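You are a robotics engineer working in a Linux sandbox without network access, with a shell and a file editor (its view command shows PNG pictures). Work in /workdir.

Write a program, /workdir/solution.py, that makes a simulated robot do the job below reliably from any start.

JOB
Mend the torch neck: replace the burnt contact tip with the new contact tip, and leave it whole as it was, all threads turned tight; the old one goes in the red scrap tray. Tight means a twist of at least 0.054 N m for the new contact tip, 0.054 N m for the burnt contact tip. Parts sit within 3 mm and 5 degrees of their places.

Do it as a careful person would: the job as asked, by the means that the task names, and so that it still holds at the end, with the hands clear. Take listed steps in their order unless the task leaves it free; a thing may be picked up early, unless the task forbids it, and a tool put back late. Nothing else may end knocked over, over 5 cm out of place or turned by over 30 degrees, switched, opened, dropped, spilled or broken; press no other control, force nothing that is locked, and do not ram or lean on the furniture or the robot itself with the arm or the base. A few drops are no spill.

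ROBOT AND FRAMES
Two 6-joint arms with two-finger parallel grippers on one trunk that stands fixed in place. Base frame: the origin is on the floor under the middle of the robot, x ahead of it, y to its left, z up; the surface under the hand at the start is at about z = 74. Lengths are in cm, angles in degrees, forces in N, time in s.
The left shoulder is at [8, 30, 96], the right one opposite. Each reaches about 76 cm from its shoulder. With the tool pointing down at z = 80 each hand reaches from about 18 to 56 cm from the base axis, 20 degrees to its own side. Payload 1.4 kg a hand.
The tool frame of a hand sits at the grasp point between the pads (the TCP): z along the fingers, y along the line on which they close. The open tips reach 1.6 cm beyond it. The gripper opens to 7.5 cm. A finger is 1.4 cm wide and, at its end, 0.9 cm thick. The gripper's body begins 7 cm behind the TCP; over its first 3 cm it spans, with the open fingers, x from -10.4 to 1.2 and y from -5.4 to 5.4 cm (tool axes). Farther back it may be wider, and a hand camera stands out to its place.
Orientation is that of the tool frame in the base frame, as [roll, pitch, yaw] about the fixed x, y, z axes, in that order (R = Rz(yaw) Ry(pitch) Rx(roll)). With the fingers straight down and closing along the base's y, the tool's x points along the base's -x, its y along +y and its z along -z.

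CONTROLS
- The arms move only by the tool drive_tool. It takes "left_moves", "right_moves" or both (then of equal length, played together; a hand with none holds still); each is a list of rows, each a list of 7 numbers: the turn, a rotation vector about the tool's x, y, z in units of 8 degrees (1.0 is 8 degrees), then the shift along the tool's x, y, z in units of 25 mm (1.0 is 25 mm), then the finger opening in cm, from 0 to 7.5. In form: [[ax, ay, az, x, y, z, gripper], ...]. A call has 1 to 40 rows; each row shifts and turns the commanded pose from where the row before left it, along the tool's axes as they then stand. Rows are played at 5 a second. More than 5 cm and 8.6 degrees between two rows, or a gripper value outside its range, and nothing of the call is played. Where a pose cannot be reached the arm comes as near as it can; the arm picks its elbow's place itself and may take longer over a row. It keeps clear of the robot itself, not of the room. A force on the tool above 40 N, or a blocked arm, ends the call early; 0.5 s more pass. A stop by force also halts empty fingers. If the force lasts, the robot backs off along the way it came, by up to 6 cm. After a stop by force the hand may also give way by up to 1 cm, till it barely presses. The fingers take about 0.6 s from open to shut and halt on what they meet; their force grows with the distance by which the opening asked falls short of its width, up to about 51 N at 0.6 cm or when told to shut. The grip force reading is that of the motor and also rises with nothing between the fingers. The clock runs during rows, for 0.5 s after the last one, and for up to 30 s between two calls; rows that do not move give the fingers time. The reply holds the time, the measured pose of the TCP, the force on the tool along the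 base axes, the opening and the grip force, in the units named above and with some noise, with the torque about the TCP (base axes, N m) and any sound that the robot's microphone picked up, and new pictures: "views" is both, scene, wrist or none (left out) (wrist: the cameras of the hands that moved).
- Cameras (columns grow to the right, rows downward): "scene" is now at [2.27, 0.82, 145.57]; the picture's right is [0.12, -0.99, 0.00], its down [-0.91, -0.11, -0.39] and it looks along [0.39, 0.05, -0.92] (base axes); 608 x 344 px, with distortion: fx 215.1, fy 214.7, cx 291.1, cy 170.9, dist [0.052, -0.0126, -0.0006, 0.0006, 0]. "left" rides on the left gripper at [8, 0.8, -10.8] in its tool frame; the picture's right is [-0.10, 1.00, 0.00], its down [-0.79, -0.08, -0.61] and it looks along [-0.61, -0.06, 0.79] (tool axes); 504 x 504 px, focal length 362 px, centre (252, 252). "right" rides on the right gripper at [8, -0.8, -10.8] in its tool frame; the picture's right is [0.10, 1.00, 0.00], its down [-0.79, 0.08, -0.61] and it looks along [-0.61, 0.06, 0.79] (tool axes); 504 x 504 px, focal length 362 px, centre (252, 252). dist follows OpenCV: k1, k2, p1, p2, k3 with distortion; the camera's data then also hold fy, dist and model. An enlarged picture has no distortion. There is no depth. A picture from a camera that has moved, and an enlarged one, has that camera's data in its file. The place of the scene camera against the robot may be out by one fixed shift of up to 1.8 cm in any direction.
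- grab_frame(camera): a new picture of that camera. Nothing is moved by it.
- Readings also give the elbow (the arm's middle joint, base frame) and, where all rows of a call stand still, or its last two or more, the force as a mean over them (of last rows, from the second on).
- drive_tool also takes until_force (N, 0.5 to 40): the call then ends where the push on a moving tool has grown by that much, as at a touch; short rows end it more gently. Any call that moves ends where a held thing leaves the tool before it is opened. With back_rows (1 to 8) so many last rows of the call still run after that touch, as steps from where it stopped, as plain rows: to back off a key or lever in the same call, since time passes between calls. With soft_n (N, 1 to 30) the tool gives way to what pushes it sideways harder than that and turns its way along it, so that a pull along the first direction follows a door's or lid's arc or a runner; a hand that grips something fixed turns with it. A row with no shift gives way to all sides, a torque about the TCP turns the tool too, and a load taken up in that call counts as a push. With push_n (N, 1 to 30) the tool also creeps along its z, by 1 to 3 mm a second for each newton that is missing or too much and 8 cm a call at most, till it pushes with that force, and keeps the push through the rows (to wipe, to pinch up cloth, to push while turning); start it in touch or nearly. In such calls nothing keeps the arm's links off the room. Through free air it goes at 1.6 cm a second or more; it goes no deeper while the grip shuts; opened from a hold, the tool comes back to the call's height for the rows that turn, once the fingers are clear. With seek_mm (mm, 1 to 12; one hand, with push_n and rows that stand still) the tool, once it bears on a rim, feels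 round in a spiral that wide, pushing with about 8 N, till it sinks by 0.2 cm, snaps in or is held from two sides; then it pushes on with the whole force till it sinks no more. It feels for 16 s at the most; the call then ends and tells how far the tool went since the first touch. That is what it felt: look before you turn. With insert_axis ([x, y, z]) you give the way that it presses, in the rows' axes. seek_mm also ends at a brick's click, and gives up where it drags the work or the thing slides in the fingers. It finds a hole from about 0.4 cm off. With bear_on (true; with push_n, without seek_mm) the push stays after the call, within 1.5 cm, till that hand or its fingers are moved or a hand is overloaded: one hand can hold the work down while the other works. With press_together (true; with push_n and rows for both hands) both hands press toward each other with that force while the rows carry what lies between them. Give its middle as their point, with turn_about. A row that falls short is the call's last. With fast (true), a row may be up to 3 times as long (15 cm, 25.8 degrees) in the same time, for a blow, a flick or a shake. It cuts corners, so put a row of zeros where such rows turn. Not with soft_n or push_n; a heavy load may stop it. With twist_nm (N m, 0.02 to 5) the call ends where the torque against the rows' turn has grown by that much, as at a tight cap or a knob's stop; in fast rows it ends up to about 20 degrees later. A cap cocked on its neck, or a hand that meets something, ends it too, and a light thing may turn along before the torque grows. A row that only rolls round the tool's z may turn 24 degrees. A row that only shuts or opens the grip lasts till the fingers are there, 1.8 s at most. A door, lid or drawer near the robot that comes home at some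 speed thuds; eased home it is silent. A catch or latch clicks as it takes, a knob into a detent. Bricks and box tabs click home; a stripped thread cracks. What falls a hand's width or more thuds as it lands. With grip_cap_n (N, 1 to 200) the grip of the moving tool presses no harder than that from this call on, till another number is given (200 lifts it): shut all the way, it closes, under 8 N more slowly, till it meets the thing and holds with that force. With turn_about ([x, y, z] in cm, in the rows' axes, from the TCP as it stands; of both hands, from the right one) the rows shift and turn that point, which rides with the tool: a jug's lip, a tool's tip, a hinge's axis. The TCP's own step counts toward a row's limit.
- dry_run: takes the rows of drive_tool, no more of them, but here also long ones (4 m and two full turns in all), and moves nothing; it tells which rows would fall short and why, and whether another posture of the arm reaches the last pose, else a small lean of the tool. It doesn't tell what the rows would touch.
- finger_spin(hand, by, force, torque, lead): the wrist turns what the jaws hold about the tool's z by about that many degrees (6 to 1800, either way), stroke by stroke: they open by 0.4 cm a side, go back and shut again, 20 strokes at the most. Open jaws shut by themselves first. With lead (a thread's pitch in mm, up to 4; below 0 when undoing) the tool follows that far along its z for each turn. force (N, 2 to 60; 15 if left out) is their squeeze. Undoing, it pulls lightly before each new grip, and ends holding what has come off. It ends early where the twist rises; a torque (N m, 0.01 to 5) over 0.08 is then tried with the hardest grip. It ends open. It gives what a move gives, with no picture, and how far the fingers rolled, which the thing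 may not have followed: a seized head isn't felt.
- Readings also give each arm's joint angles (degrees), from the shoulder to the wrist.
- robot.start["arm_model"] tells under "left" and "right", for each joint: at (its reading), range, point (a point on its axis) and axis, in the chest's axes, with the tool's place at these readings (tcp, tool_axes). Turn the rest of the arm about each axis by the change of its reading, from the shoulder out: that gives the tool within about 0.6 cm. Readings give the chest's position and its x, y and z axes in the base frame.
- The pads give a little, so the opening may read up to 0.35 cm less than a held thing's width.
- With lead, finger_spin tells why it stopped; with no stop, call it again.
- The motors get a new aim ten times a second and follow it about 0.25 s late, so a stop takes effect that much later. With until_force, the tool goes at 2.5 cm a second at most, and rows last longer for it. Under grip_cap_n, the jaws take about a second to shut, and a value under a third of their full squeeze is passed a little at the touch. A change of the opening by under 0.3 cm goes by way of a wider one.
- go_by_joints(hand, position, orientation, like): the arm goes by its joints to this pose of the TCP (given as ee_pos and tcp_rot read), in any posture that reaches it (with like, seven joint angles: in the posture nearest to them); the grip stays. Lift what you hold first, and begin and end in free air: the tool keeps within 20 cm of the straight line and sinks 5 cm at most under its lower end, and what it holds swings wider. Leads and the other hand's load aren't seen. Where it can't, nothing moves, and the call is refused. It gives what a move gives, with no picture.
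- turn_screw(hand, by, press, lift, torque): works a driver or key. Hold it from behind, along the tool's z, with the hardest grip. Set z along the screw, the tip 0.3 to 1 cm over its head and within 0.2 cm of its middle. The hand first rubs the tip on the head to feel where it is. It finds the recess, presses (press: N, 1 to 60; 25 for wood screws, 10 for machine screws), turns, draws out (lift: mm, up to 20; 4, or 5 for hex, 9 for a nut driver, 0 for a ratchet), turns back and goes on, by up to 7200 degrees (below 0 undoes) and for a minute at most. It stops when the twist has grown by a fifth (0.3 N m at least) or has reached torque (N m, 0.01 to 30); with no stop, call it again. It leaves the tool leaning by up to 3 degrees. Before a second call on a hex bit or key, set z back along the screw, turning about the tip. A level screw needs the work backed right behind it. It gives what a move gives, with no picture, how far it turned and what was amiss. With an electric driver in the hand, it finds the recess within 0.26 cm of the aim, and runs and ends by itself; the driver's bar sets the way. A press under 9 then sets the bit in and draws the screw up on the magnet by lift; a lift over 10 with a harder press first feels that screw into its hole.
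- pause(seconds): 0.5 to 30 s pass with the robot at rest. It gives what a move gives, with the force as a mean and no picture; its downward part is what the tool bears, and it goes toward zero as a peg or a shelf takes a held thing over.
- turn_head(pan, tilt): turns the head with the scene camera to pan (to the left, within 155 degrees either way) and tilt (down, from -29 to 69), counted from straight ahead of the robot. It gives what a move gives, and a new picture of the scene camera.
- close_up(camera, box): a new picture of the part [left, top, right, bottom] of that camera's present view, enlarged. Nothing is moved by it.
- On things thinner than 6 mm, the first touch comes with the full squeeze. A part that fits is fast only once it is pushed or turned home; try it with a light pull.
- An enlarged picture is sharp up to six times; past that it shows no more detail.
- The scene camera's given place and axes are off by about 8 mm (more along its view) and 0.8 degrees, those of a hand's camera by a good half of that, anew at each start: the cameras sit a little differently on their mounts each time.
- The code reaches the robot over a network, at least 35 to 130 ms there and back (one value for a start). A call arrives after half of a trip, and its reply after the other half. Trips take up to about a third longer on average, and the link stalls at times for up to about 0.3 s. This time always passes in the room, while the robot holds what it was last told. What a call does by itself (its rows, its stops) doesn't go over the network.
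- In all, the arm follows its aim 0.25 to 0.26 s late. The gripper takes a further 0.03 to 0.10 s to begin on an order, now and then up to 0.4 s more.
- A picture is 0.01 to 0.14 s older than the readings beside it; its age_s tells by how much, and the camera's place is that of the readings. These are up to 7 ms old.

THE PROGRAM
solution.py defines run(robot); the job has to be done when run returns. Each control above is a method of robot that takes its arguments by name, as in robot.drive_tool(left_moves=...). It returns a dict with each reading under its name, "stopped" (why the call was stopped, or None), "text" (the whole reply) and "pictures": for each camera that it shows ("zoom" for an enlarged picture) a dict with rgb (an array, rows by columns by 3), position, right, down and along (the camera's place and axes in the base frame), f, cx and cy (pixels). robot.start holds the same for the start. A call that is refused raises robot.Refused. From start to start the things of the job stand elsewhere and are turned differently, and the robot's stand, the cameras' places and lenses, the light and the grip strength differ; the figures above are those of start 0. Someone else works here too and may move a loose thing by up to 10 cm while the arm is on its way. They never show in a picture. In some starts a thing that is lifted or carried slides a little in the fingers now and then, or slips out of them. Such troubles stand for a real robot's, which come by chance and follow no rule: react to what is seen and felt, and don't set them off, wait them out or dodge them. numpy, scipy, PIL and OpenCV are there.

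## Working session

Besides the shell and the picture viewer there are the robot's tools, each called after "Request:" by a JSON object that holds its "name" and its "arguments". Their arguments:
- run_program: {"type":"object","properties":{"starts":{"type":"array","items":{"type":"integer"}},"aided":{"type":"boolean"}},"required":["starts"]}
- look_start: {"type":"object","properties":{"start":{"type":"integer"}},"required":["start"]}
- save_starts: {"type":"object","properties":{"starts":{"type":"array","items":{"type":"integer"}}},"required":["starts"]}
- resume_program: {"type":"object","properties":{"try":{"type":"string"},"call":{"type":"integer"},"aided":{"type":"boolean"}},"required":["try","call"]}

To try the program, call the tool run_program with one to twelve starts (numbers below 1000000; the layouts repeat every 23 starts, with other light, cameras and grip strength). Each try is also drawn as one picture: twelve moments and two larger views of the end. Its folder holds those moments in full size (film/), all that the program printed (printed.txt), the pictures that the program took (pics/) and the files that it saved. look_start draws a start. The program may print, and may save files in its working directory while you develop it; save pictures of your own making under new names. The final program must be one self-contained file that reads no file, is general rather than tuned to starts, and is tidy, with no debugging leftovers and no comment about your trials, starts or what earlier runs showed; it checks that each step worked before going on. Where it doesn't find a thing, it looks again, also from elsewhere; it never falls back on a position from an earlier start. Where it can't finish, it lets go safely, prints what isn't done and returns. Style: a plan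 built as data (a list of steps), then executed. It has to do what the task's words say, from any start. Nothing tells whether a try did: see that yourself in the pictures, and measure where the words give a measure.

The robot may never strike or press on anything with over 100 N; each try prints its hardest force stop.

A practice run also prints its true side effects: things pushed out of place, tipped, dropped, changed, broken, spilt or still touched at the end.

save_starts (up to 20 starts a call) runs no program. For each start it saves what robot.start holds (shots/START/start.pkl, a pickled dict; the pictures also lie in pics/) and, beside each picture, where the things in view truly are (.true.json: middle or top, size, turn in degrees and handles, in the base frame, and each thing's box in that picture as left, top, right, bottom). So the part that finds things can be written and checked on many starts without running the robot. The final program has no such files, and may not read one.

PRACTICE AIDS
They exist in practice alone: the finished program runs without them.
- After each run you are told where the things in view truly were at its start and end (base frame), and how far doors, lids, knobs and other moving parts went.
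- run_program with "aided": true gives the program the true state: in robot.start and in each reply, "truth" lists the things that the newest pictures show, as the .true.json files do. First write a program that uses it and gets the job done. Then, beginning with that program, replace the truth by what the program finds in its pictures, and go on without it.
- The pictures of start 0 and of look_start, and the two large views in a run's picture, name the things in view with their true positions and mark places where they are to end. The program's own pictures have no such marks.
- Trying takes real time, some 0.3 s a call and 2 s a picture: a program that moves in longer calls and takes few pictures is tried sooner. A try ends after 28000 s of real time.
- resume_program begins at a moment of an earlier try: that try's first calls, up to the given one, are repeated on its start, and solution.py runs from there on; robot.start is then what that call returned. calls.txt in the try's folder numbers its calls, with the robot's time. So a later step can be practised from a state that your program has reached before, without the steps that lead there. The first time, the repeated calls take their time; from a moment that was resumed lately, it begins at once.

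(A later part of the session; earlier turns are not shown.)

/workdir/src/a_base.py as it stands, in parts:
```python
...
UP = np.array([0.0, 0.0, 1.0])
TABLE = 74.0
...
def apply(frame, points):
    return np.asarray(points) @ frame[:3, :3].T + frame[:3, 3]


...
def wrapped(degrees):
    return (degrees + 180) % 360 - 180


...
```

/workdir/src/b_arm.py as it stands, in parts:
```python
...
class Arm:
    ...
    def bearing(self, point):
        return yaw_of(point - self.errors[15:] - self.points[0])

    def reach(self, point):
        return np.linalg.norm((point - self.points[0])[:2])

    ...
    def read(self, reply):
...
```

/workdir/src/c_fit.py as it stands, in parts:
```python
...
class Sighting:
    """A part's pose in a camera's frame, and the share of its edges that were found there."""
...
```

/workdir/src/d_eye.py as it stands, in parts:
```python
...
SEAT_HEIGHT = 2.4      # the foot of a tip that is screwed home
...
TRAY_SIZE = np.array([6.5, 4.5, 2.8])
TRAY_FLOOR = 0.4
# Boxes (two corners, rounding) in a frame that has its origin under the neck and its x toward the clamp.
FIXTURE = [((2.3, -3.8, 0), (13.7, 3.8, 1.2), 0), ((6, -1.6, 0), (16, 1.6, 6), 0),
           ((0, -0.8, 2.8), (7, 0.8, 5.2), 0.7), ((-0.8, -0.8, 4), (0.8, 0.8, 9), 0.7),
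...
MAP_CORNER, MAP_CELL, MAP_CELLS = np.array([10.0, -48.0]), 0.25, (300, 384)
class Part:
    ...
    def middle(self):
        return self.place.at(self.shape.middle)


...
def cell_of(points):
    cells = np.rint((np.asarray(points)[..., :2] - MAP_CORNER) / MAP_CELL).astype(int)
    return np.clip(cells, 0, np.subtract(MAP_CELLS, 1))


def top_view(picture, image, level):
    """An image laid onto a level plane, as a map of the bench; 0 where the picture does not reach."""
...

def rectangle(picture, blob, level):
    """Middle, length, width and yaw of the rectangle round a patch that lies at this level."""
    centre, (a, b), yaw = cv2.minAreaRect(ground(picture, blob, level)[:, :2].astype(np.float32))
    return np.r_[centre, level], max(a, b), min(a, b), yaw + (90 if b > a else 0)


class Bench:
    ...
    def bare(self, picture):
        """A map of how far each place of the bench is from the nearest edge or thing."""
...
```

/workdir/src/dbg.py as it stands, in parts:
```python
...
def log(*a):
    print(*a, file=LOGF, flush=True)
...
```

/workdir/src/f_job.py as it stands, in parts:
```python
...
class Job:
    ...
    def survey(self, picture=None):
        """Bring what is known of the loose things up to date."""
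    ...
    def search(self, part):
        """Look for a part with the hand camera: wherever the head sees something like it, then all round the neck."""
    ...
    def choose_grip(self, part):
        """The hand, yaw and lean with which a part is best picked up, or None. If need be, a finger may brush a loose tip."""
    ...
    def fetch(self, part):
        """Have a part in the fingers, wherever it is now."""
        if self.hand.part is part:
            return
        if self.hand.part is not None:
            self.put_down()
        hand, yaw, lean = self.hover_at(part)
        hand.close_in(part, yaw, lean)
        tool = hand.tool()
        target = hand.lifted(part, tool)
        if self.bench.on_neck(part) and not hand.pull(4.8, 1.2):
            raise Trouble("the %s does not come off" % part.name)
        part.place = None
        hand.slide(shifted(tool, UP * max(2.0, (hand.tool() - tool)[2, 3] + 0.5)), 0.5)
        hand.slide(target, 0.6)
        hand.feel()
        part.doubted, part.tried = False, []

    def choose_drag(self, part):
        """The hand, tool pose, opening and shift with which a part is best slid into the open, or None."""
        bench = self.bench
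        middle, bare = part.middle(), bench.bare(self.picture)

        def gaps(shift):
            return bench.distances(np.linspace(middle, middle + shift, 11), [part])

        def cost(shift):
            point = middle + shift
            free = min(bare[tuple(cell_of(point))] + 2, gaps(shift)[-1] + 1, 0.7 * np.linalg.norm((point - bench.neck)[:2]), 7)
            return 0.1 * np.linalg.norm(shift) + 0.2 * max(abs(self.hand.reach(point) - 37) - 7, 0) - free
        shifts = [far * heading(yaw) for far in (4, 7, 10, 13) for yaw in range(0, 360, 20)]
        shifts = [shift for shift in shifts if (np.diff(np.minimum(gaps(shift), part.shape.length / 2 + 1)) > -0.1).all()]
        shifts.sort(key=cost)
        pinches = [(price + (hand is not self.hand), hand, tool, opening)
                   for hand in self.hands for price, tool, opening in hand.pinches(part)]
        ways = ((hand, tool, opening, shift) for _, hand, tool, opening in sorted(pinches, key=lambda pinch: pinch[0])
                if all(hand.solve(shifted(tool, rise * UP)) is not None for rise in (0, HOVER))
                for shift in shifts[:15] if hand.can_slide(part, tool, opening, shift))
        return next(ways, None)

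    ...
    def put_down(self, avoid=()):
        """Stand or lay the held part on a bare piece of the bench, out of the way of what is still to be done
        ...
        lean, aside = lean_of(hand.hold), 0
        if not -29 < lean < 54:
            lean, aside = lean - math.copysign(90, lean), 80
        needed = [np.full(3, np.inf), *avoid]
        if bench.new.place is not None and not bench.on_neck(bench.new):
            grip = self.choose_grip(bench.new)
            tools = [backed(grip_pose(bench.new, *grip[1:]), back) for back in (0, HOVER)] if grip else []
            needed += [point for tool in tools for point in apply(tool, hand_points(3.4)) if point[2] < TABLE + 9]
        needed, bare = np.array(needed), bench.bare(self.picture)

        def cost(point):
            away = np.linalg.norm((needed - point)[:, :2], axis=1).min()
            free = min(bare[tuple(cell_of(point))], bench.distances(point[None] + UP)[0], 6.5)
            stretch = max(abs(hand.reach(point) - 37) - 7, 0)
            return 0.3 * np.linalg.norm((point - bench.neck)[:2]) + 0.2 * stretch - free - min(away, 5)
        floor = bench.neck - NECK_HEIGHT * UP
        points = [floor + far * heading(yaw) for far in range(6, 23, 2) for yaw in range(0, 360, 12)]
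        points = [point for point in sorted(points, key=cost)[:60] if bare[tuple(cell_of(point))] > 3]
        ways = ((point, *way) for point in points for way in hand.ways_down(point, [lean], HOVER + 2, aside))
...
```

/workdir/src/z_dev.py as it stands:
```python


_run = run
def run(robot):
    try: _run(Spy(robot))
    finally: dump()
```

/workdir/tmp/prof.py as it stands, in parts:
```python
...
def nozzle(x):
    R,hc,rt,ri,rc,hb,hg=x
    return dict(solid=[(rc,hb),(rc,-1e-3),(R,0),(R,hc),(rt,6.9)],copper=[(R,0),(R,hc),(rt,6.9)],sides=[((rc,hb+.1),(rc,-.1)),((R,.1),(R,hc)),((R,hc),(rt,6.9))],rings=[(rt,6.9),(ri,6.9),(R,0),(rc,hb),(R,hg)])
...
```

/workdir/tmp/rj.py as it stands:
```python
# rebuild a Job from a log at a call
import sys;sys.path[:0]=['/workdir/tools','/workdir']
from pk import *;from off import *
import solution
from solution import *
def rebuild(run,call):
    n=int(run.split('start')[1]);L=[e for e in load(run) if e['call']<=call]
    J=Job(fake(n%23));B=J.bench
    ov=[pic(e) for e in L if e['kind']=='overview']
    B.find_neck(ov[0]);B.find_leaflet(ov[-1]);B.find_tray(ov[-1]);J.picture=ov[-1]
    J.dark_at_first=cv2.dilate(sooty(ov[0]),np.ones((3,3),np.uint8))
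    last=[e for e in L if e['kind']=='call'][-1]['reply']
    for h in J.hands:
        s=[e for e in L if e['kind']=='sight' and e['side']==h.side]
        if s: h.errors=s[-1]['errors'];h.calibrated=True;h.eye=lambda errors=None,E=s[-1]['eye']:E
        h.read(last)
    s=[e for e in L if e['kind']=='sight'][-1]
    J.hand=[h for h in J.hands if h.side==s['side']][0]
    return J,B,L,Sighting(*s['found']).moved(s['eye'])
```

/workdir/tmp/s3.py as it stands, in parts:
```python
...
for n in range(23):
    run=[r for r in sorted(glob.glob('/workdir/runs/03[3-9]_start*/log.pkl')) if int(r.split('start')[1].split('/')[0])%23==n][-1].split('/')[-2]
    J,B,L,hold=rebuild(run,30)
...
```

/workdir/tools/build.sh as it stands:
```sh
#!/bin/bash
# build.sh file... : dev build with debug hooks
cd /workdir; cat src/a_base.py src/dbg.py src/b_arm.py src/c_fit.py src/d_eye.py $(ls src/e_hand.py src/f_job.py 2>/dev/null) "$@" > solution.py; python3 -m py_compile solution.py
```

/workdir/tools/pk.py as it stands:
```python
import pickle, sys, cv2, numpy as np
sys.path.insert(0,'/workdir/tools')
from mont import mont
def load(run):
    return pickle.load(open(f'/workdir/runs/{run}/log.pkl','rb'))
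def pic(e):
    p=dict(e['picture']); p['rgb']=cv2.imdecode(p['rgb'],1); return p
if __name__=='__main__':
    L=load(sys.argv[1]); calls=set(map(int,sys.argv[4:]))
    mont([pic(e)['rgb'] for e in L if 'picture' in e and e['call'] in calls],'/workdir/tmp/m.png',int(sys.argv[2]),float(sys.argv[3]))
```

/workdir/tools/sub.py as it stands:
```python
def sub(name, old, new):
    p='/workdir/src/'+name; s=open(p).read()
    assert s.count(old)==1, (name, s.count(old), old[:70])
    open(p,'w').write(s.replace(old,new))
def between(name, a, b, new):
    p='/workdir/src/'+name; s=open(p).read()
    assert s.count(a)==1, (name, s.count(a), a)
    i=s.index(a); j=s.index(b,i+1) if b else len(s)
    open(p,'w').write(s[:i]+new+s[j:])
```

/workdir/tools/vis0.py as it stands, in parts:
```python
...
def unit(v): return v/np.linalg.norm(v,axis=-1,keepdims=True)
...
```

View /workdir/tmp/m.png

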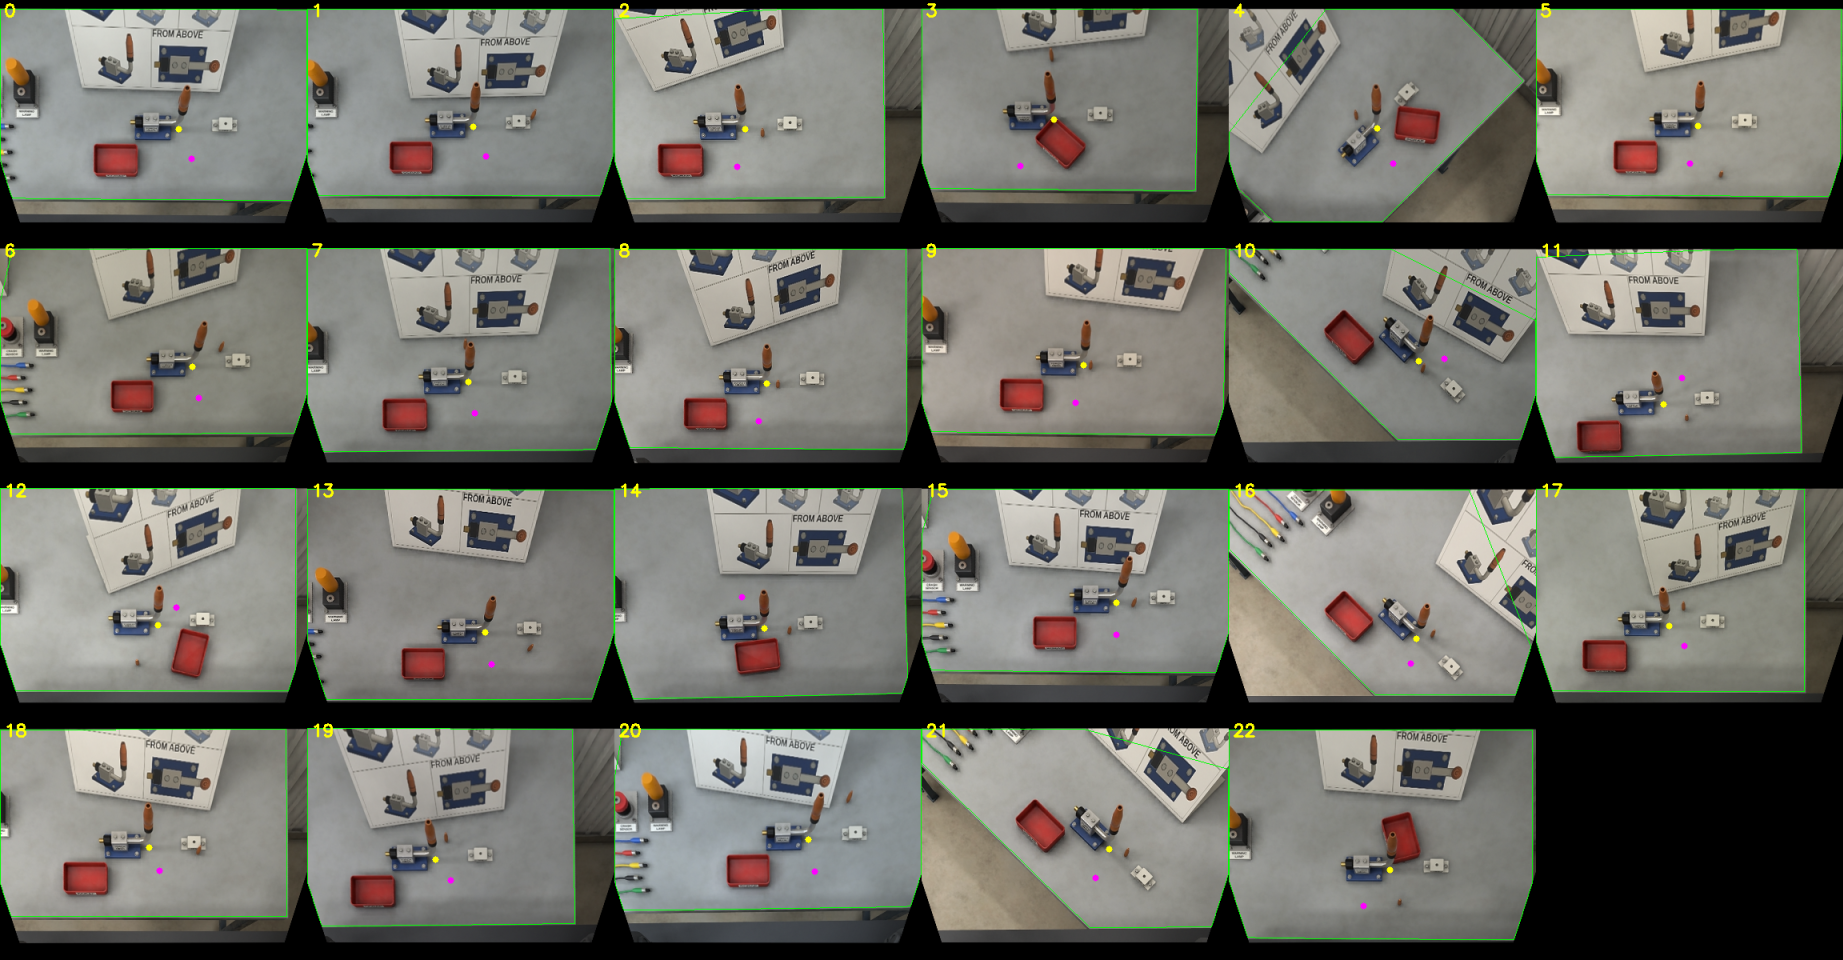

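```bash
cd /workdir; cat > tmp/s4.py <<'EOF'
import sys,glob,json,re;sys.path[:0]=['/workdir/tmp','/workdir/tools','/workdir']
from rj import *
np.set_printoptions(precision=1,suppress=True,linewidth=200)
for f in sorted(glob.glob('/workdir/runs/0[234]*/log.txt')):
    run=f.split('/')[-2];txt=open(f).read().split('\n')
    ev=[(i,int(l.split()[0][1:])) for i,l in enumerate(txt) if 'TROUBLE' in l and ('left the tool' in l or 'slipped out' in l)]
    if not ev: continue
    L=load(run);C={e['call']:e for e in L if e['kind']=='call'}
    neck=[e for e in L if e['kind']=='neck'][0]['neck']
    for i,call in ev:
        hook=any('HOOK dropped' in l for l in txt[i-3:i])
        tr=[(int(l.split()[0][1:]),l) for l in txt if ' TRUE ' in l and 'tray' not in l]
        near=[l for c,l in tr if call-1<=c<=call+6]
        if not near: continue
        name=re.search(r'TRUE (.*) \[',near[0]).group(1)
        pos=np.array(eval(re.search(r'(\[.*\])',[l for l in near if name in l][-1]).group(1)))
        e=C[max(c for c in C if c<=call)];side='left' if 'left_moves' in e['args'] else 'right'
        p=np.array(e['reply'][side+'_ee_pos']);R=Rotation.from_euler('xyz',e['reply'][side+'_tcp_rot'],degrees=True).as_matrix()
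        d=pos-p;fw=unit(R[:,2]*[1,1,0]+1e-6*R[:,0]);
        print(run,'hook' if hook else 'real',name[:6],'h %.1f'%(p[2]-74),'from neck %.1f'%np.linalg.norm((p-neck)[:2]),'moved %.1f'%np.linalg.norm(d[:2]),d[:2],'ahead %.1f aside %.1f'%(d@fw,d@np.cross(UP,fw)),'z',pos[2])
EOF
cd tmp; python3 s4.py | sort -k2,3 -s
```

```text
032_start0 hook new co h 16.7 from neck 2.7 moved 3.1 [-2.3 -2. ] ahead -3.0 aside 0.6 z 74.6
027_start36 real gas no h 6.8 from neck 6.3 moved 8.4 [ 2.7 -8. ] ahead -8.2 aside 1.8 z 75.3
031_start34 real gas no h 6.8 from neck 11.4 moved 4.0 [ 2.1 -3.3] ahead 3.2 aside 2.3 z 75.3
031_start36 real gas no h 22.9 from neck 8.5 moved 2.7 [2.2 1.6] ahead 2.7 aside -0.6 z 77.4
032_start0 real gas no h 6.4 from neck 11.2 moved 9.6 [-3.8  8.8] ahead 5.2 aside 8.0 z 75.3Traceback (most recent call last):
  File "/workdir/tmp/s4.py", line 8, in <module>
    L=load(run);C={e['call']:e for e in L if e['kind']=='call'}
  File "/workdir/tools/pk.py", line 5, in load
    return pickle.load(open(f'/workdir/runs/{run}/log.pkl','rb'))
                       ~~~~^^^^^^^^^^^^^^^^^^^^^^^^^^^^^^^^^^^^^
FileNotFoundError: [Errno 2] No such file or directory: '/workdir/runs/032_start1/log.pkl'
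```

```bash
cd /workdir/tmp; sed -i "s/    if not ev: continue/    if not ev or not glob.glob(f[:-3]+'pkl'): continue/" s4.py; python3 s4.py | sort -k2,3 -s; ls ../runs | grep -E "^037"; for d in ../runs/037*; do grep -l "Not done" $d/printed.txt; done
```

```text
032_start10 hook burnt  h 18.1 from neck 2.2 moved 3.8 [-1.7 -3.4] ahead -3.8 aside -0.0 z 89.4
032_start4 hook burnt  h 10.7 from neck 10.2 moved 4.0 [2.8 2.9] ahead 3.5 aside 2.0 z 76.3
032_start6 hook burnt  h 11.5 from neck 21.9 moved 2.8 [ 1.7 -2.2] ahead -1.1 aside -2.6 z 76.5
034_start0 hook burnt  h 18.0 from neck 4.9 moved 3.2 [ 0.4 -3.2] ahead -3.2 aside -0.6 z 89.4
034_start11 hook burnt  h 18.3 from neck 5.1 moved 15.5 [ -2.5 -15.3] ahead -8.1 aside -13.2 z 74.6
034_start13 hook burnt  h 18.6 from neck 1.8 moved 6.7 [-5.1 -4.4] ahead -3.5 aside 5.7 z 74.6
034_start19 hook burnt  h 19.5 from neck 2.3 moved 0.4 [0.1 0.4] ahead 0.0 aside 0.4 z 89.4
032_start18 hook gas no h 22.6 from neck 1.4 moved 5.3 [-0.5 -5.2] ahead 2.7 aside -4.5 z 75.3
032_start3 hook gas no h 19.0 from neck 15.2 moved 3.6 [-3.6  0.6] ahead -3.6 aside -0.7 z 75.3
032_start5 hook gas no h 21.5 from neck 3.3 moved 0.9 [0.2 0.9] ahead 0.6 aside 0.7 z 88.9
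032_start7 hook gas no h 22.9 from neck 3.6 moved 3.2 [-1.7 -2.7] ahead -3.1 aside -0.6 z 75.3
034_start1 hook gas no h 21.0 from neck 1.5 moved 2.6 [2.4 0.8] ahead 2.5 aside -0.3 z 88.8
034_start18 hook gas no h 22.5 from neck 1.0 moved 31.7 [-30.1   9.8] ahead -30.0 aside -10.1 z 5.8
032_start0 hook new co h 16.7 from neck 2.7 moved 3.1 [-2.3 -2. ] ahead -3.0 aside 0.6 z 74.6
032_start2 hook new co h 14.9 from neck 13.9 moved 3.2 [2.  2.5] ahead 2.6 aside 1.9 z 76.1
032_start9 hook new co h 18.2 from neck 4.9 moved 2.7 [-1.  -2.5] ahead -2.7 aside -0.3 z 74.6
034_start12 hook new co h 19.4 from neck 1.5 moved 7.9 [-5.7  5.4] ahead 6.2 aside 4.9 z 74.8
034_start15 hook new co h 16.3 from neck 3.2 moved 3.2 [ 0.9 -3.1] ahead -2.8 aside -1.7 z 74.6
034_start17 hook new co h 19.4 from neck 2.8 moved 8.0 [ 4.6 -6.6] ahead 2.1 aside -7.7 z 74.6
034_start7 hook new co h 19.3 from neck 0.3 moved 8.0 [ 7.5 -2.8] ahead -3.9 aside -7.1 z 74.6
032_start11 real burnt  h 6.6 from neck 7.1 moved 2.9 [-1.8  2.2] ahead -2.3 aside 1.8 z 74.6
027_start36 real gas no h 6.8 from neck 6.3 moved 8.4 [ 2.7 -8. ] ahead -8.2 aside 1.8 z 75.3
031_start34 real gas no h 6.8 from neck 11.4 moved 4.0 [ 2.1 -3.3] ahead 3.2 aside 2.3 z 75.3
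031_start36 real gas no h 22.9 from neck 8.5 moved 2.7 [2.2 1.6] ahead 2.7 aside -0.6 z 77.4
032_start0 real gas no h 6.4 from neck 11.2 moved 9.6 [-3.8  8.8] ahead 5.2 aside 8.0 z 75.3
032_start3 real gas no h 10.6 from neck 19.6 moved 3.8 [-2.5 -2.8] ahead 3.4 aside 1.7 z 75.3
032_start6 real gas no h 11.9 from neck 12.7 moved 8.7 [ 5.5 -6.8] ahead -1.3 aside -8.6 z 75.3
032_start6 real gas no h 8.8 from neck 9.7 moved 3.6 [-3.6  0.4] ahead 3.6 aside 0.2 z 75.3
034_start0 real gas no h 7.1 from neck 8.3 moved 5.6 [ 1.5 -5.4] ahead -5.2 aside 2.3 z 75.3
034_start13 real gas no h 6.8 from neck 8.4 moved 3.4 [-2.2 -2.5] ahead 1.7 aside -2.9 z 75.3
034_start13 real gas no h 4.8 from neck 11.5 moved 0.5 [0.1 0.4] ahead 0.3 aside -0.4 z 75.3
034_start13 real gas no h 24.4 from neck 9.3 moved 5.4 [ 1.9 -5.1] ahead -5.4 aside -0.5 z 75.3
034_start15 real gas no h 9.9 from neck 7.7 moved 2.1 [0.6 2. ] ahead 2.0 aside -0.5 z 75.3
038_start208 real gas no h 22.9 from neck 12.2 moved 7.1 [5.3 4.8] ahead 7.0 aside 1.4 z 75.3
040_start201 real gas no h 8.7 from neck 11.3 moved 5.4 [-2.2  4.9] ahead 2.8 aside 4.6 z 75.3
040_start201 real gas no h 9.2 from neck 10.6 moved 11.8 [10.4 -5.5] ahead 10.5 aside 5.4 z 75.2
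040_start201 real gas no h 8.0 from neck 10.2 moved 7.0 [-4.5  5.4] ahead 3.3 aside 6.2 z 75.3
040_start205 real gas no h 7.1 from neck 10.4 moved 4.8 [-4.7 -0.9] ahead -4.1 aside 2.5 z 75.3
040_start207 real gas no h 9.0 from neck 10.6 moved 2.4 [ 2.4 -0.4] ahead 1.4 aside 2.0 z 75.2
040_start207 real gas no h 2.3 from neck 7.1 moved 5.2 [4.2 3.1] ahead 5.2 aside 0.1 z 75.3
045_start205 real gas no h 8.2 from neck 14.3 moved 40.6 [-32.7 -24. ] ahead -5.3 aside -40.2 z 1.3
034_start15 real new co h 1.6 from neck 7.1 moved 9.3 [7.4 5.5] ahead 8.7 aside -3.3 z 74.6
040_start200 real new co h 17.8 from neck 1.5 moved 9.5 [-0.8 -9.4] ahead -9.3 aside 1.9 z 74.6
040_start201 real new co h 19.7 from neck 5.7 moved 4.8 [ 4.1 -2.4] ahead 4.0 aside 2.7 z 74.6
037_start200
037_start201
037_start202
037_start203
037_start204
037_start205
037_start206
037_start207
037_start208
037_start209
037_start210
037_start211
../runs/037_start207/printed.txt
```

```bash
cd /workdir; python3 - <<'EOF'
import sys;sys.path.insert(0,'/workdir/tools')
from sub import sub
sub('d_eye.py','''def rectangle(picture, blob, level):''','''def brink(bare):
    """A map of how much too near each place is to the bench's edge for a part that may roll."""
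    top = (bare > 0).astype(np.uint8)
    cv2.fillConvexPoly(top, cv2.convexHull(cv2.findNonZero(top)), 1)
    return np.maximum(ROLLING_ROOM - cv2.distanceTransform(top, cv2.DIST_L2, 5) * MAP_CELL, 0)


def rectangle(picture, blob, level):''')
sub('d_eye.py','''TRAY_FLOOR = 0.4
''','''TRAY_FLOOR = 0.4
ROLLING_ROOM = 17.0    # how far from the bench's edge a part is best put down
''')
sub('f_job.py','''        middle, bare = part.middle(), bench.bare(self.picture)
''','''        middle, bare = part.middle(), bench.bare(self.picture)
        edge = brink(bare)
''')
sub('f_job.py','''            return 0.1 * np.linalg.norm(shift) + 0.2 * max(abs(self.hand.reach(point) - 37) - 7, 0) - free
''','''            stretch = max(abs(self.hand.reach(point) - 37) - 7, 0)
            return 0.1 * np.linalg.norm(shift) + 0.2 * stretch + 0.2 * edge[tuple(cell_of(point))] - free
''')
sub('f_job.py','''        needed, bare = np.array(needed), bench.bare(self.picture)
''','''        needed, bare = np.array(needed), bench.bare(self.picture)
        edge = brink(bare)
''')
sub('f_job.py','''            return 0.3 * np.linalg.norm((point - bench.neck)[:2]) + 0.2 * stretch - free - min(away, 5)
''','''            carry = np.linalg.norm((point - bench.neck)[:2])
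            return 0.3 * carry + 0.2 * stretch + 0.5 * edge[tuple(cell_of(point))] - free - min(away, 5)
''')
EOF
bash tools/build.sh src/z_dev.py
cat > tmp/s5.py <<'EOF'
import sys,glob,json;sys.path[:0]=['/workdir/tmp','/workdir/tools','/workdir']
from rj import *
np.set_printoptions(precision=1,suppress=True,linewidth=200)
class Stop(Exception): pass
def one(n):
    run=[r for r in sorted(glob.glob('/workdir/runs/03[3-9]_start*/log.pkl')) if int(r.split('start')[1].split('/')[0])%23==n][-1].split('/')[-2]
    pd=[e for e in load(run) if e['kind']=='put_down'][0]
    J,B,L,hold=rebuild(run,pd['call'])
    B.nozzle.place,B.burnt.place=Sighting(B.neck,UP),Sighting(B.neck+SEAT_HEIGHT*UP,UP)
    J.survey(J.picture);B.nozzle.place=None
    h=J.hand;h.part,h.hold=B.nozzle,hold
    def go(t): raise Stop
    h.go=go
    try: J.put_down()
    except Stop: pass
    new=[e for e in solution.LOG if e['kind']=='put_down'][-1]
    P=J.picture
    top=np.dstack([top_view(P,P['rgb'][...,c],TABLE) for c in range(3)]).astype(np.uint8).copy()
    edge=brink(B.bare(P))
    for p,c in((pd['point'],(255,0,255)),(new['point'],(0,255,0))):
        cv2.circle(top,tuple(int(x) for x in cell_of(p)[::-1]),5,c,-1)
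    B.nozzle.place=Sighting(new['point'],UP);h.part=None;J.tight=True;B.burnt.place=None;B.new.place=Sighting(B.neck+SEAT_HEIGHT*UP,UP)
    g=J.choose_grip(B.nozzle)
    print(n,run,h.side,'inland %.1f -> %.1f'%(17-edge[tuple(cell_of(pd['point']))],17-edge[tuple(cell_of(new['point']))]),apply(np.linalg.inv(B.fixture),new['point'])[:2],'reach %.0f'%h.reach(new['point']),'bare',new['bare'],'yaw',new['yaw'],'lean',new['lean'],'regrip',g[0].side,round(wrapped(g[1]-g[0].bearing(new['point']))),g[2],flush=True)
    t=top[::-1,::-1].copy();cv2.putText(t,str(n),(5,20),0,0.7,(255,255,0),2);return t
tiles=[one(n) for n in range(23)]
tiles.append(np.zeros_like(tiles[0]))
M=np.vstack([np.hstack(tiles[i:i+6]) for i in range(0,24,6)])
cv2.imwrite('m.png',cv2.resize(M,None,fx=0.8,fy=0.8,interpolation=cv2.INTER_AREA)[...,::-1])
EOF
cd tmp; python3 s5.py
```

```text
0 038_start207 right inland 13.0 -> 16.8 [-6.   5.3] reach 37 bare 5.3 yaw -60 lean 16 regrip right 15 30
1 038_start208 right inland 12.5 -> 13.5 [-5.9  8.1] reach 37 bare 8.0 yaw 0 lean 22 regrip right 0 22
2 036_start117 left inland 10.0 -> 17.0 [-5.9 -8.1] reach 55 bare 5.6 yaw 45 lean 22 regrip left 30 15
3 036_start118 left inland 7.5 -> 17.0 [21.9  2.3] reach 39 bare 6.6 yaw 0 lean 22 regrip left 0 15
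4 036_start119 left inland 10.5 -> 17.0 [17.9 -9. ] reach 34 bare 6.3 yaw 0 lean 22 regrip left 0 22
5 039_start212 right inland 10.2 -> 15.2 [-7.4  6.7] reach 38 bare 6.4 yaw 0 lean 21 regrip right 0 22
6 039_start213 right inland 11.4 -> 15.8 [-5.9  5.4] reach 36 bare 6.1 yaw -60 lean 15 regrip right 15 30
7 039_start214 right inland 12.0 -> 13.5 [-5.9  8.1] reach 34 bare 8.3 yaw 0 lean 21 regrip right 15 22
8 039_start215 left inland 8.8 -> 17.0 [ 7.  -9.7] reach 49 bare 3.7 yaw 0 lean 14 regrip left 0 15
9 039_start216 right inland 10.0 -> 17.0 [-7.4 -6.7] reach 50 bare 4.5 yaw 0 lean 22 regrip right 0 15
10 039_start217 right inland 17.0 -> 17.0 [-5.1 -6.2] reach 43 bare 5.2 yaw -15 lean 14 regrip right -15 15
11 039_start218 left inland 17.0 -> 17.0 [-5.9 -8. ] reach 45 bare 6.1 yaw -45 lean 22 regrip left -30 15
12 039_start219 right inland 17.0 -> 17.0 [-5.9 -5.4] reach 45 bare 4.0 yaw 15 lean 15 regrip right 15 15
13 039_start220 right inland 11.2 -> 17.0 [-11.9 -10.7] reach 43 bare 6.5 yaw 0 lean 14 regrip right 0 15
14 039_start221 left inland 17.0 -> 17.0 [  6.6 -10. ] reach 48 bare 4.9 yaw 0 lean 21 regrip left 0 15
15 039_start222 right inland 11.8 -> 11.8 [-0. 10.] reach 35 bare 6.4 yaw 30 lean 15 regrip right 30 15
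16 039_start223 right inland 10.0 -> 17.0 [ -0.8 -14. ] reach 40 bare 6.0 yaw 0 lean 15 regrip right 0 15
17 038_start201 left inland 14.5 -> 14.5 [-4.7  6.5] reach 39 bare 6.6 yaw -15 lean 15 regrip left -15 15
18 035_start110 left inland 14.5 -> 14.5 [-3.3  7.3] reach 45 bare 6.3 yaw -15 lean 22 regrip left -15 38
19 038_start203 left inland 14.2 -> 14.2 [-4.7  6.5] reach 39 bare 6.5 yaw -15 lean 22 regrip left -15 15
20 036_start112 right inland 11.8 -> 16.0 [-5.8  5.5] reach 38 bare 6.5 yaw -60 lean 15 regrip right 15 30
21 038_start205 right inland 12.4 -> 17.0 [ -3.2 -11.6] reach 45 bare 6.6 yaw 0 lean 14 regrip right 0 15
22 038_start206 right inland 10.5 -> 17.0 [-19.1 -11. ] reach 44 bare 7.3 yaw 0 lean 22 regrip right 0 15
```

```bash
cd /workdir; grep -n -B22 -A8 "out of the left arm's reach" runs/045_start217/log.txt | grep -v fingertip | cut -c1-170 | head -50; echo; grep -n -B14 -A12 "tray has moved" runs/045_start210/log.txt | cut -c1-170
```

```text
138-#222 t427 sight HOLDER q0.81 s0.81 room [ 43.95 -13.18  85.39] [0.3 2.8] tool [ 1.82 -3.5  12.17] [-26.5   2.4]
139-calibrate [-1.33  0.26  0.15  0.46  1.42 -0.48  0.24  0.09  0.05 -0.01 -0.21 -0.02 -0.27  0.07  0.56  1.93  0.01  0.  ] rms 0.17
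142-#227 t432 sight HOLDER q0.85 s0.81 room [ 46.14 -11.44  84.  ] [ 1.3 -1. ] tool [ 5.74 -0.53  9.7 ] [-41.    1.3]
143-calibrate [-1.84  0.73  0.08 -0.89 -0.68 -2.53 -0.14  0.7   0.14 -0.18 -0.15 -0.13 -0.08  0.91  0.69  2.07  0.48  0.  ] rms 0.69
146-#232 t436 sight HOLDER q0.86 s0.81 room [ 46.86 -11.5   84.5 ] [0.3 1. ] tool [-0.23 -0.39  9.84] [-22.9   0.6]
147-calibrate [-1.85  0.69 -0.04 -0.54 -0.73 -2.64  0.06  0.29  0.08 -0.22 -0.17 -0.15 -0.16  1.08  0.64  2.08  0.49  0.  ] rms 0.64
150-#237 t442 sight HOLDER q0.78 s0.83 room [ 46.77 -11.55  84.54] [1. 1.] tool [ 0.49 -0.34  9.37] [-40.1   1.8]
151-calibrate [-1.81  1.02  0.09 -0.14 -0.5  -2.83 -0.23  0.31  0.09 -0.16 -0.16 -0.11 -0.13  0.81  0.67  2.22  0.32 -0.  ] rms 0.74
152-#240 t447 sight HOLDER q0.76 s0.85 room [ 46.77 -11.61  84.48] [0.5 1.4] tool [ 5.35 -0.33  9.33] [-41.1   1.6]
153-calibrate [-1.86  0.4   0.4   0.15 -0.64 -3.17  0.08  0.14  0.06 -0.09 -0.13 -0.07 -0.03  0.45  0.74  2.36  0.23  0.01] rms 0.79
154-#243 t452 sight HOLDER q0.77 s0.81 room [ 46.62 -11.69  84.44] [0.4 0.8] tool [ 2.6   0.44 10.49] [-27.4   0.2]
155-calibrate [-1.85  0.05  0.38  0.3  -0.59 -3.31  0.28  0.17  0.25 -0.06 -0.14 -0.04 -0.06  0.3   0.72  2.43  0.18  0.01] rms 1.01
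156-#246 t455 sight HOLDER q0.82 s0.81 room [ 46.8  -11.51  84.46] [0.4 0.7] tool [0.77 0.01 9.2 ] [-23.3   0.4]
157-calibrate [-1.85 -0.12  0.32  0.32 -0.56 -3.31  0.39  0.23  0.25 -0.06 -0.16 -0.05 -0.12  0.3   0.69  2.44  0.17  0.01] rms 0.97
158:#247 t459 TROUBLE what=a place is out of the left arm's reach
159-#251 t468 overview
160-#251 t468 tray tray=[53.5   9.75 45.  ] score=0.7790312170982361
161-#251 t468 survey name=nozzle likely=[(array([ 49.08, -19.44,  74.  ]), array([0., 0., 1.]), np.float64(0.93))]
162-#251 t468 survey name=new tip likely=[(array([ 43.75, -12.53,  74.  ]), array([0., 0., 1.]), np.float64(0.78)), (array([ 49.74, -19.71,  74.  ]), array([0., 0., 1.]),
163-#251 t468 STEP name=start the new tip in its thread
164-#252 t468 overview
165-#252 t468 tray tray=[53.5   9.75 45.  ] score=0.7788476347923279
166-#252 t468 survey name=nozzle likely=[(array([ 49.08, -19.44,  74.  ]), array([0., 0., 1.]), np.float64(0.93))]

110-#190   TRUE burnt contact tip [44.9, 7.0, 90.5] tilt 0 yaw 23.0
111-#190 t363 pull aim=1.2 rose=1.08 force=[-1.6  1.7 -1.6]
112-#191   TRUE burnt contact tip [44.9, 7.0, 92.8] tilt 0 yaw 23.0
113-#191 t365 STEP name=put the burnt tip in the scrap tray
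114-#191 t365 tray_way along=0 height=0.3 yaw=0 lean=45
115-#192   TRUE burnt contact tip [37.2, 5.2, 83.9] tilt 30 yaw -46.0
116-#193 t371 tray tray=[39.25  4.5  50.  ] score=0.9033638834953308
117-#193 t371 tray_way along=0 height=0.3 yaw=0 lean=45
118-#194   TRUE burnt contact tip [38.2, 3.7, 83.9] tilt 29 yaw -47.0
119-#195 t374 tray tray=[39.25  4.25 50.  ] score=0.7339625954627991
120-#197   TRUE burnt contact tip [38.1, 3.7, 80.0] tilt 29 yaw -47.0
121-#198 t378 tray tray=[39.25  4.25 50.  ] score=0.9619945287704468
122-#199   TRUE burnt contact tip [38.3, 3.7, 76.4] tilt 30 yaw -47.0
123-#200 t380 tray tray=[ 38.25  -2.   125.  ] score=0.9135950803756714
124:#200 t380 TROUBLE what=the scrap tray has moved
125-#203   TRUE burnt contact tip [38.4, 3.6, 80.8] tilt 30 yaw -47.0
126-#203 t386 STEP name=put the burnt tip in the scrap tray
127-#203 t386 tray_way along=0 height=0.3 yaw=0 lean=15
128-#204   TRUE burnt contact tip [37.1, -2.9, 84.3] tilt 0 yaw -53.0
129-#205 t391 tray tray=None score=0.4
130-#206 t391 tray tray=[38.  6. 50.] score=0.633226752281189
131-#206 t391 tray_way along=0 height=0.3 yaw=-30 lean=15
132-#207   TRUE burnt contact tip [37.0, 4.9, 84.5] tilt 1 yaw -75.0
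133-#208 t395 tray tray=[37.75  5.   50.  ] score=0.8900507092475891
134-#210   TRUE burnt contact tip [36.8, 5.2, 80.3] tilt 0 yaw -75.0
135-#211 t399 tray tray=[37.75  5.   45.  ] score=0.8428705930709839
136-#212   TRUE burnt contact tip [36.7, 5.3, 76.5] tilt 0 yaw -75.0
```

View /workdir/tmp/m.png

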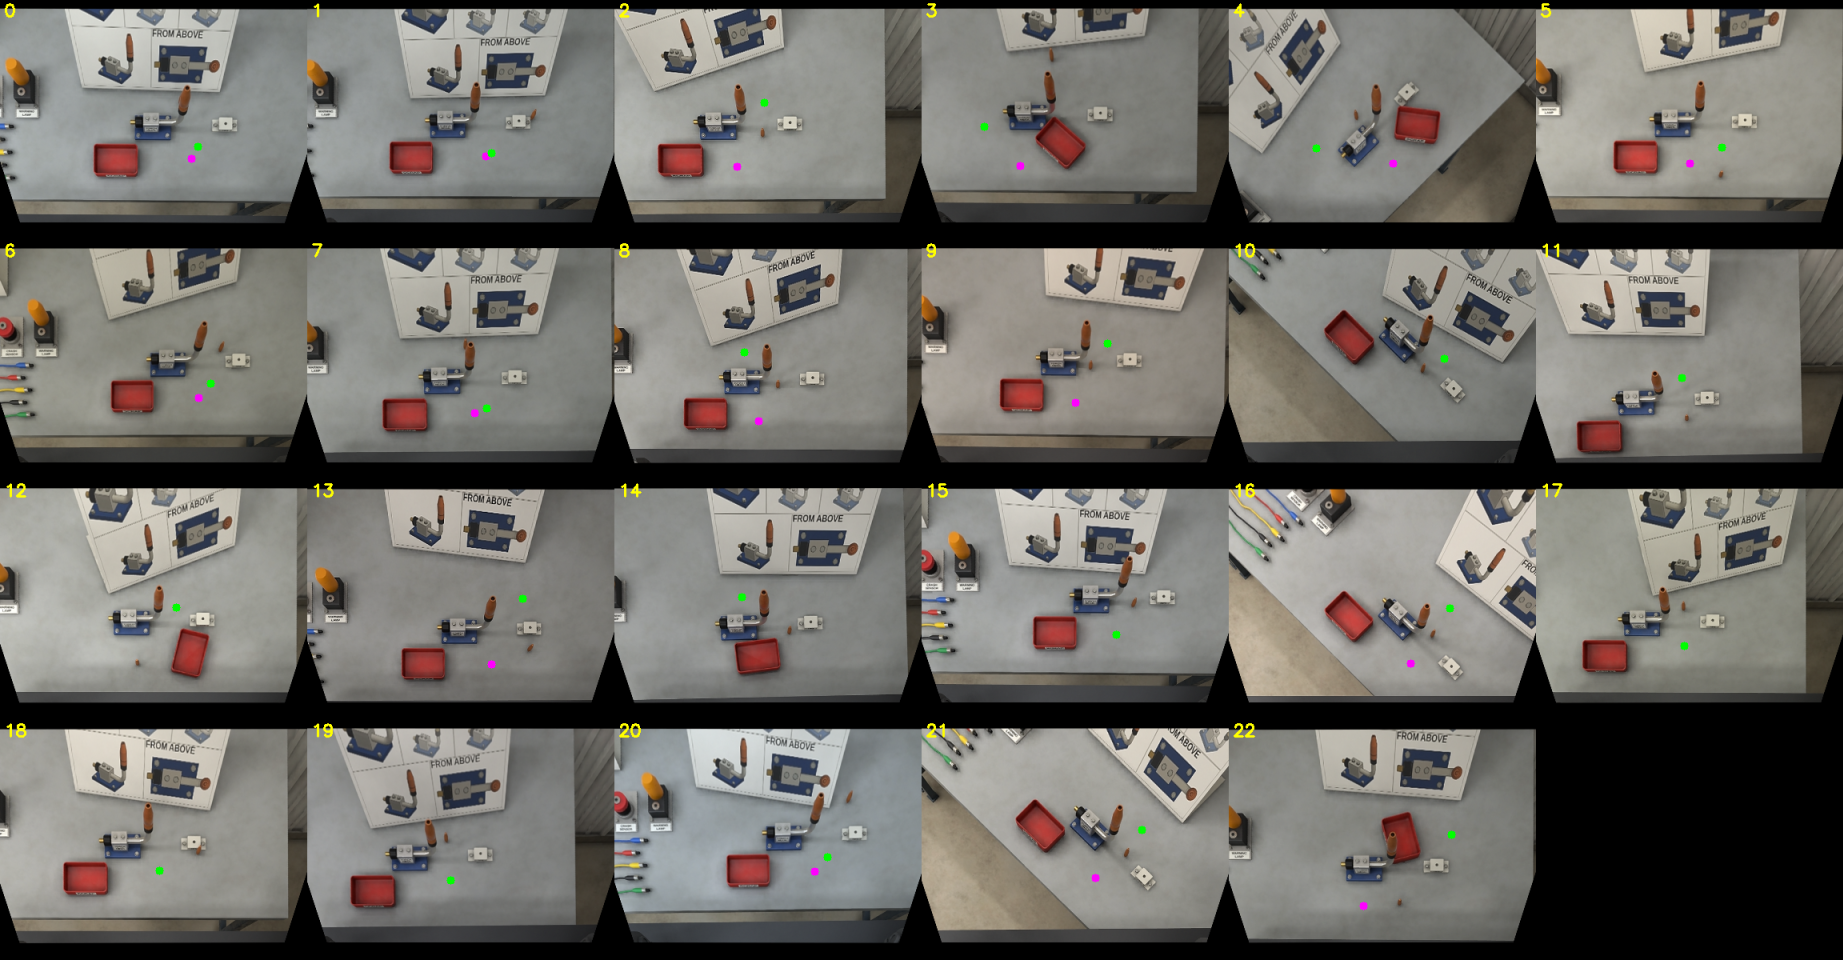

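```bash
cd /workdir; sed -i 's/^ROLLING_ROOM = 17.0 /ROLLING_ROOM = 15.0 /' src/d_eye.py; sed -i 's/0.2 \* stretch + 0.5 \* edge/0.2 * stretch + 0.45 * edge/' src/f_job.py; bash tools/build.sh src/z_dev.py; sed -i 's/17-edge/15-edge/g' tmp/s5.py; cd tmp; python3 s5.py
```

```text
0 038_start207 right inland 13.0 -> 14.0 [-5.9  8.1] reach 34 bare 7.6 yaw -45 lean 16 regrip right 0 22
1 038_start208 right inland 12.5 -> 13.5 [-5.9  8.1] reach 37 bare 8.0 yaw 0 lean 22 regrip right 0 22
2 036_start117 left inland 10.0 -> 12.0 [2.1 9.8] reach 36 bare 5.6 yaw -30 lean 22 regrip left -30 15
3 036_start118 left inland 7.5 -> 15.0 [20.9  6.8] reach 35 bare 7.7 yaw 0 lean 22 regrip left 0 15
4 036_start119 left inland 10.5 -> 10.5 [ 4.2 11.2] reach 43 bare 6.1 yaw 0 lean 22 regrip left 0 22
5 039_start212 right inland 10.2 -> 15.0 [-7.4  6.7] reach 38 bare 6.4 yaw 0 lean 21 regrip right 0 22
6 039_start213 right inland 11.4 -> 15.0 [-5.9  5.4] reach 36 bare 6.1 yaw -60 lean 15 regrip right 15 30
7 039_start214 right inland 12.0 -> 13.5 [-5.9  8.1] reach 34 bare 8.3 yaw 0 lean 21 regrip right 15 22
8 039_start215 left inland 8.8 -> 10.8 [2.1 9.8] reach 37 bare 5.5 yaw -30 lean 14 regrip left -30 15
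9 039_start216 right inland 10.0 -> 11.8 [-0. 10.] reach 40 bare 6.0 yaw 15 lean 22 regrip right 15 15
10 039_start217 right inland 15.0 -> 15.0 [-5.1 -6.2] reach 43 bare 5.2 yaw -15 lean 14 regrip right -15 15
11 039_start218 left inland 15.0 -> 15.0 [-5.9 -8. ] reach 45 bare 6.1 yaw -45 lean 22 regrip left -30 15
12 039_start219 right inland 15.0 -> 15.0 [-5.9 -5.4] reach 45 bare 4.0 yaw 15 lean 15 regrip right 15 15
13 039_start220 right inland 11.2 -> 11.2 [-2.1  9.8] reach 29 bare 7.2 yaw 30 lean 14 regrip right 30 15
14 039_start221 left inland 15.0 -> 15.0 [  6.6 -10. ] reach 48 bare 4.9 yaw 0 lean 21 regrip left 0 15
15 039_start222 right inland 11.8 -> 11.8 [-0. 10.] reach 35 bare 6.4 yaw 30 lean 15 regrip right 30 15
16 039_start223 right inland 10.0 -> 10.0 [-4.3  6.7] reach 30 bare 6.4 yaw 30 lean 15 regrip right 30 15
17 038_start201 left inland 14.5 -> 14.5 [-4.7  6.5] reach 39 bare 6.6 yaw -15 lean 15 regrip left -15 15
18 035_start110 left inland 14.5 -> 14.5 [-3.3  7.3] reach 45 bare 6.3 yaw -15 lean 22 regrip left -15 38
19 038_start203 left inland 14.2 -> 14.2 [-4.7  6.5] reach 39 bare 6.5 yaw -15 lean 22 regrip left -15 15
20 036_start112 right inland 11.8 -> 15.0 [-5.8  5.5] reach 38 bare 6.5 yaw -60 lean 15 regrip right 15 30
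21 038_start205 right inland 12.4 -> 15.0 [-4.3  6.8] reach 37 bare 5.8 yaw 45 lean 14 regrip right 30 38
22 038_start206 right inland 10.5 -> 15.0 [-12.1   7. ] reach 29 bare 4.8 yaw 0 lean 22 regrip right 0 15
```

```bash
cd /workdir; sed -i 's/^ROLLING_ROOM = 15.0 /ROLLING_ROOM = 15.5 /' src/d_eye.py; sed -i 's/0.2 \* stretch + 0.45 \* edge/0.2 * stretch + 0.6 * edge/' src/f_job.py; bash tools/build.sh src/z_dev.py; sed -i 's/15-edge/15.5-edge/g' tmp/s5.py; cd tmp; python3 s5.py
```

```text
0 038_start207 right inland 13.0 -> 15.5 [-6.   5.3] reach 37 bare 5.3 yaw -60 lean 16 regrip right 15 30
1 038_start208 right inland 12.5 -> 15.0 [-7.4  6.7] reach 37 bare 5.9 yaw 0 lean 22 regrip right 0 22
2 036_start117 left inland 10.0 -> 12.0 [2.1 9.8] reach 36 bare 5.6 yaw -30 lean 22 regrip left -30 15
3 036_start118 left inland 7.5 -> 15.2 [20.9  6.8] reach 35 bare 7.7 yaw 0 lean 22 regrip left 0 15
4 036_start119 left inland 10.5 -> 15.5 [17.9 -9. ] reach 34 bare 6.3 yaw 0 lean 22 regrip left 0 22
5 039_start212 right inland 10.2 -> 15.2 [-7.4  6.7] reach 38 bare 6.4 yaw 0 lean 21 regrip right 0 22
6 039_start213 right inland 11.4 -> 15.5 [-5.9  5.4] reach 36 bare 6.1 yaw -60 lean 15 regrip right 15 30
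7 039_start214 right inland 12.0 -> 15.0 [-7.4  6.7] reach 34 bare 6.2 yaw 0 lean 21 regrip right 15 22
8 039_start215 left inland 8.8 -> 10.8 [2.1 9.8] reach 37 bare 5.5 yaw -30 lean 14 regrip left -30 15
9 039_start216 right inland 10.0 -> 15.5 [-7.4 -6.7] reach 50 bare 4.5 yaw 0 lean 22 regrip right 0 15
10 039_start217 right inland 15.5 -> 15.5 [-5.1 -6.2] reach 43 bare 5.2 yaw -15 lean 14 regrip right -15 15
11 039_start218 left inland 15.5 -> 15.5 [-5.9 -8. ] reach 45 bare 6.1 yaw -45 lean 22 regrip left -30 15
12 039_start219 right inland 15.5 -> 15.5 [-5.9 -5.4] reach 45 bare 4.0 yaw 15 lean 15 regrip right 15 15
13 039_start220 right inland 11.2 -> 15.5 [-11.9 -10.7] reach 43 bare 6.5 yaw 0 lean 14 regrip right 0 15
14 039_start221 left inland 15.5 -> 15.5 [  6.6 -10. ] reach 48 bare 4.9 yaw 0 lean 21 regrip left 0 15
15 039_start222 right inland 11.8 -> 11.8 [-0. 10.] reach 35 bare 6.4 yaw 30 lean 15 regrip right 30 15
16 039_start223 right inland 10.0 -> 10.0 [-4.3  6.7] reach 30 bare 6.4 yaw 30 lean 15 regrip right 30 15
17 038_start201 left inland 14.5 -> 14.5 [-4.7  6.5] reach 39 bare 6.6 yaw -15 lean 15 regrip left -15 15
18 035_start110 left inland 14.5 -> 14.5 [-3.3  7.3] reach 45 bare 6.3 yaw -15 lean 22 regrip left -15 38
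19 038_start203 left inland 14.2 -> 14.2 [-4.7  6.5] reach 39 bare 6.5 yaw -15 lean 22 regrip left -15 15
20 036_start112 right inland 11.8 -> 15.5 [-5.8  5.5] reach 38 bare 6.5 yaw -60 lean 15 regrip right 15 30
21 038_start205 right inland 12.4 -> 15.1 [-4.3  6.8] reach 37 bare 5.8 yaw 45 lean 14 regrip right 30 38
22 038_start206 right inland 10.5 -> 15.0 [-12.1   7. ] reach 29 bare 4.8 yaw 0 lean 22 regrip right 0 15
```

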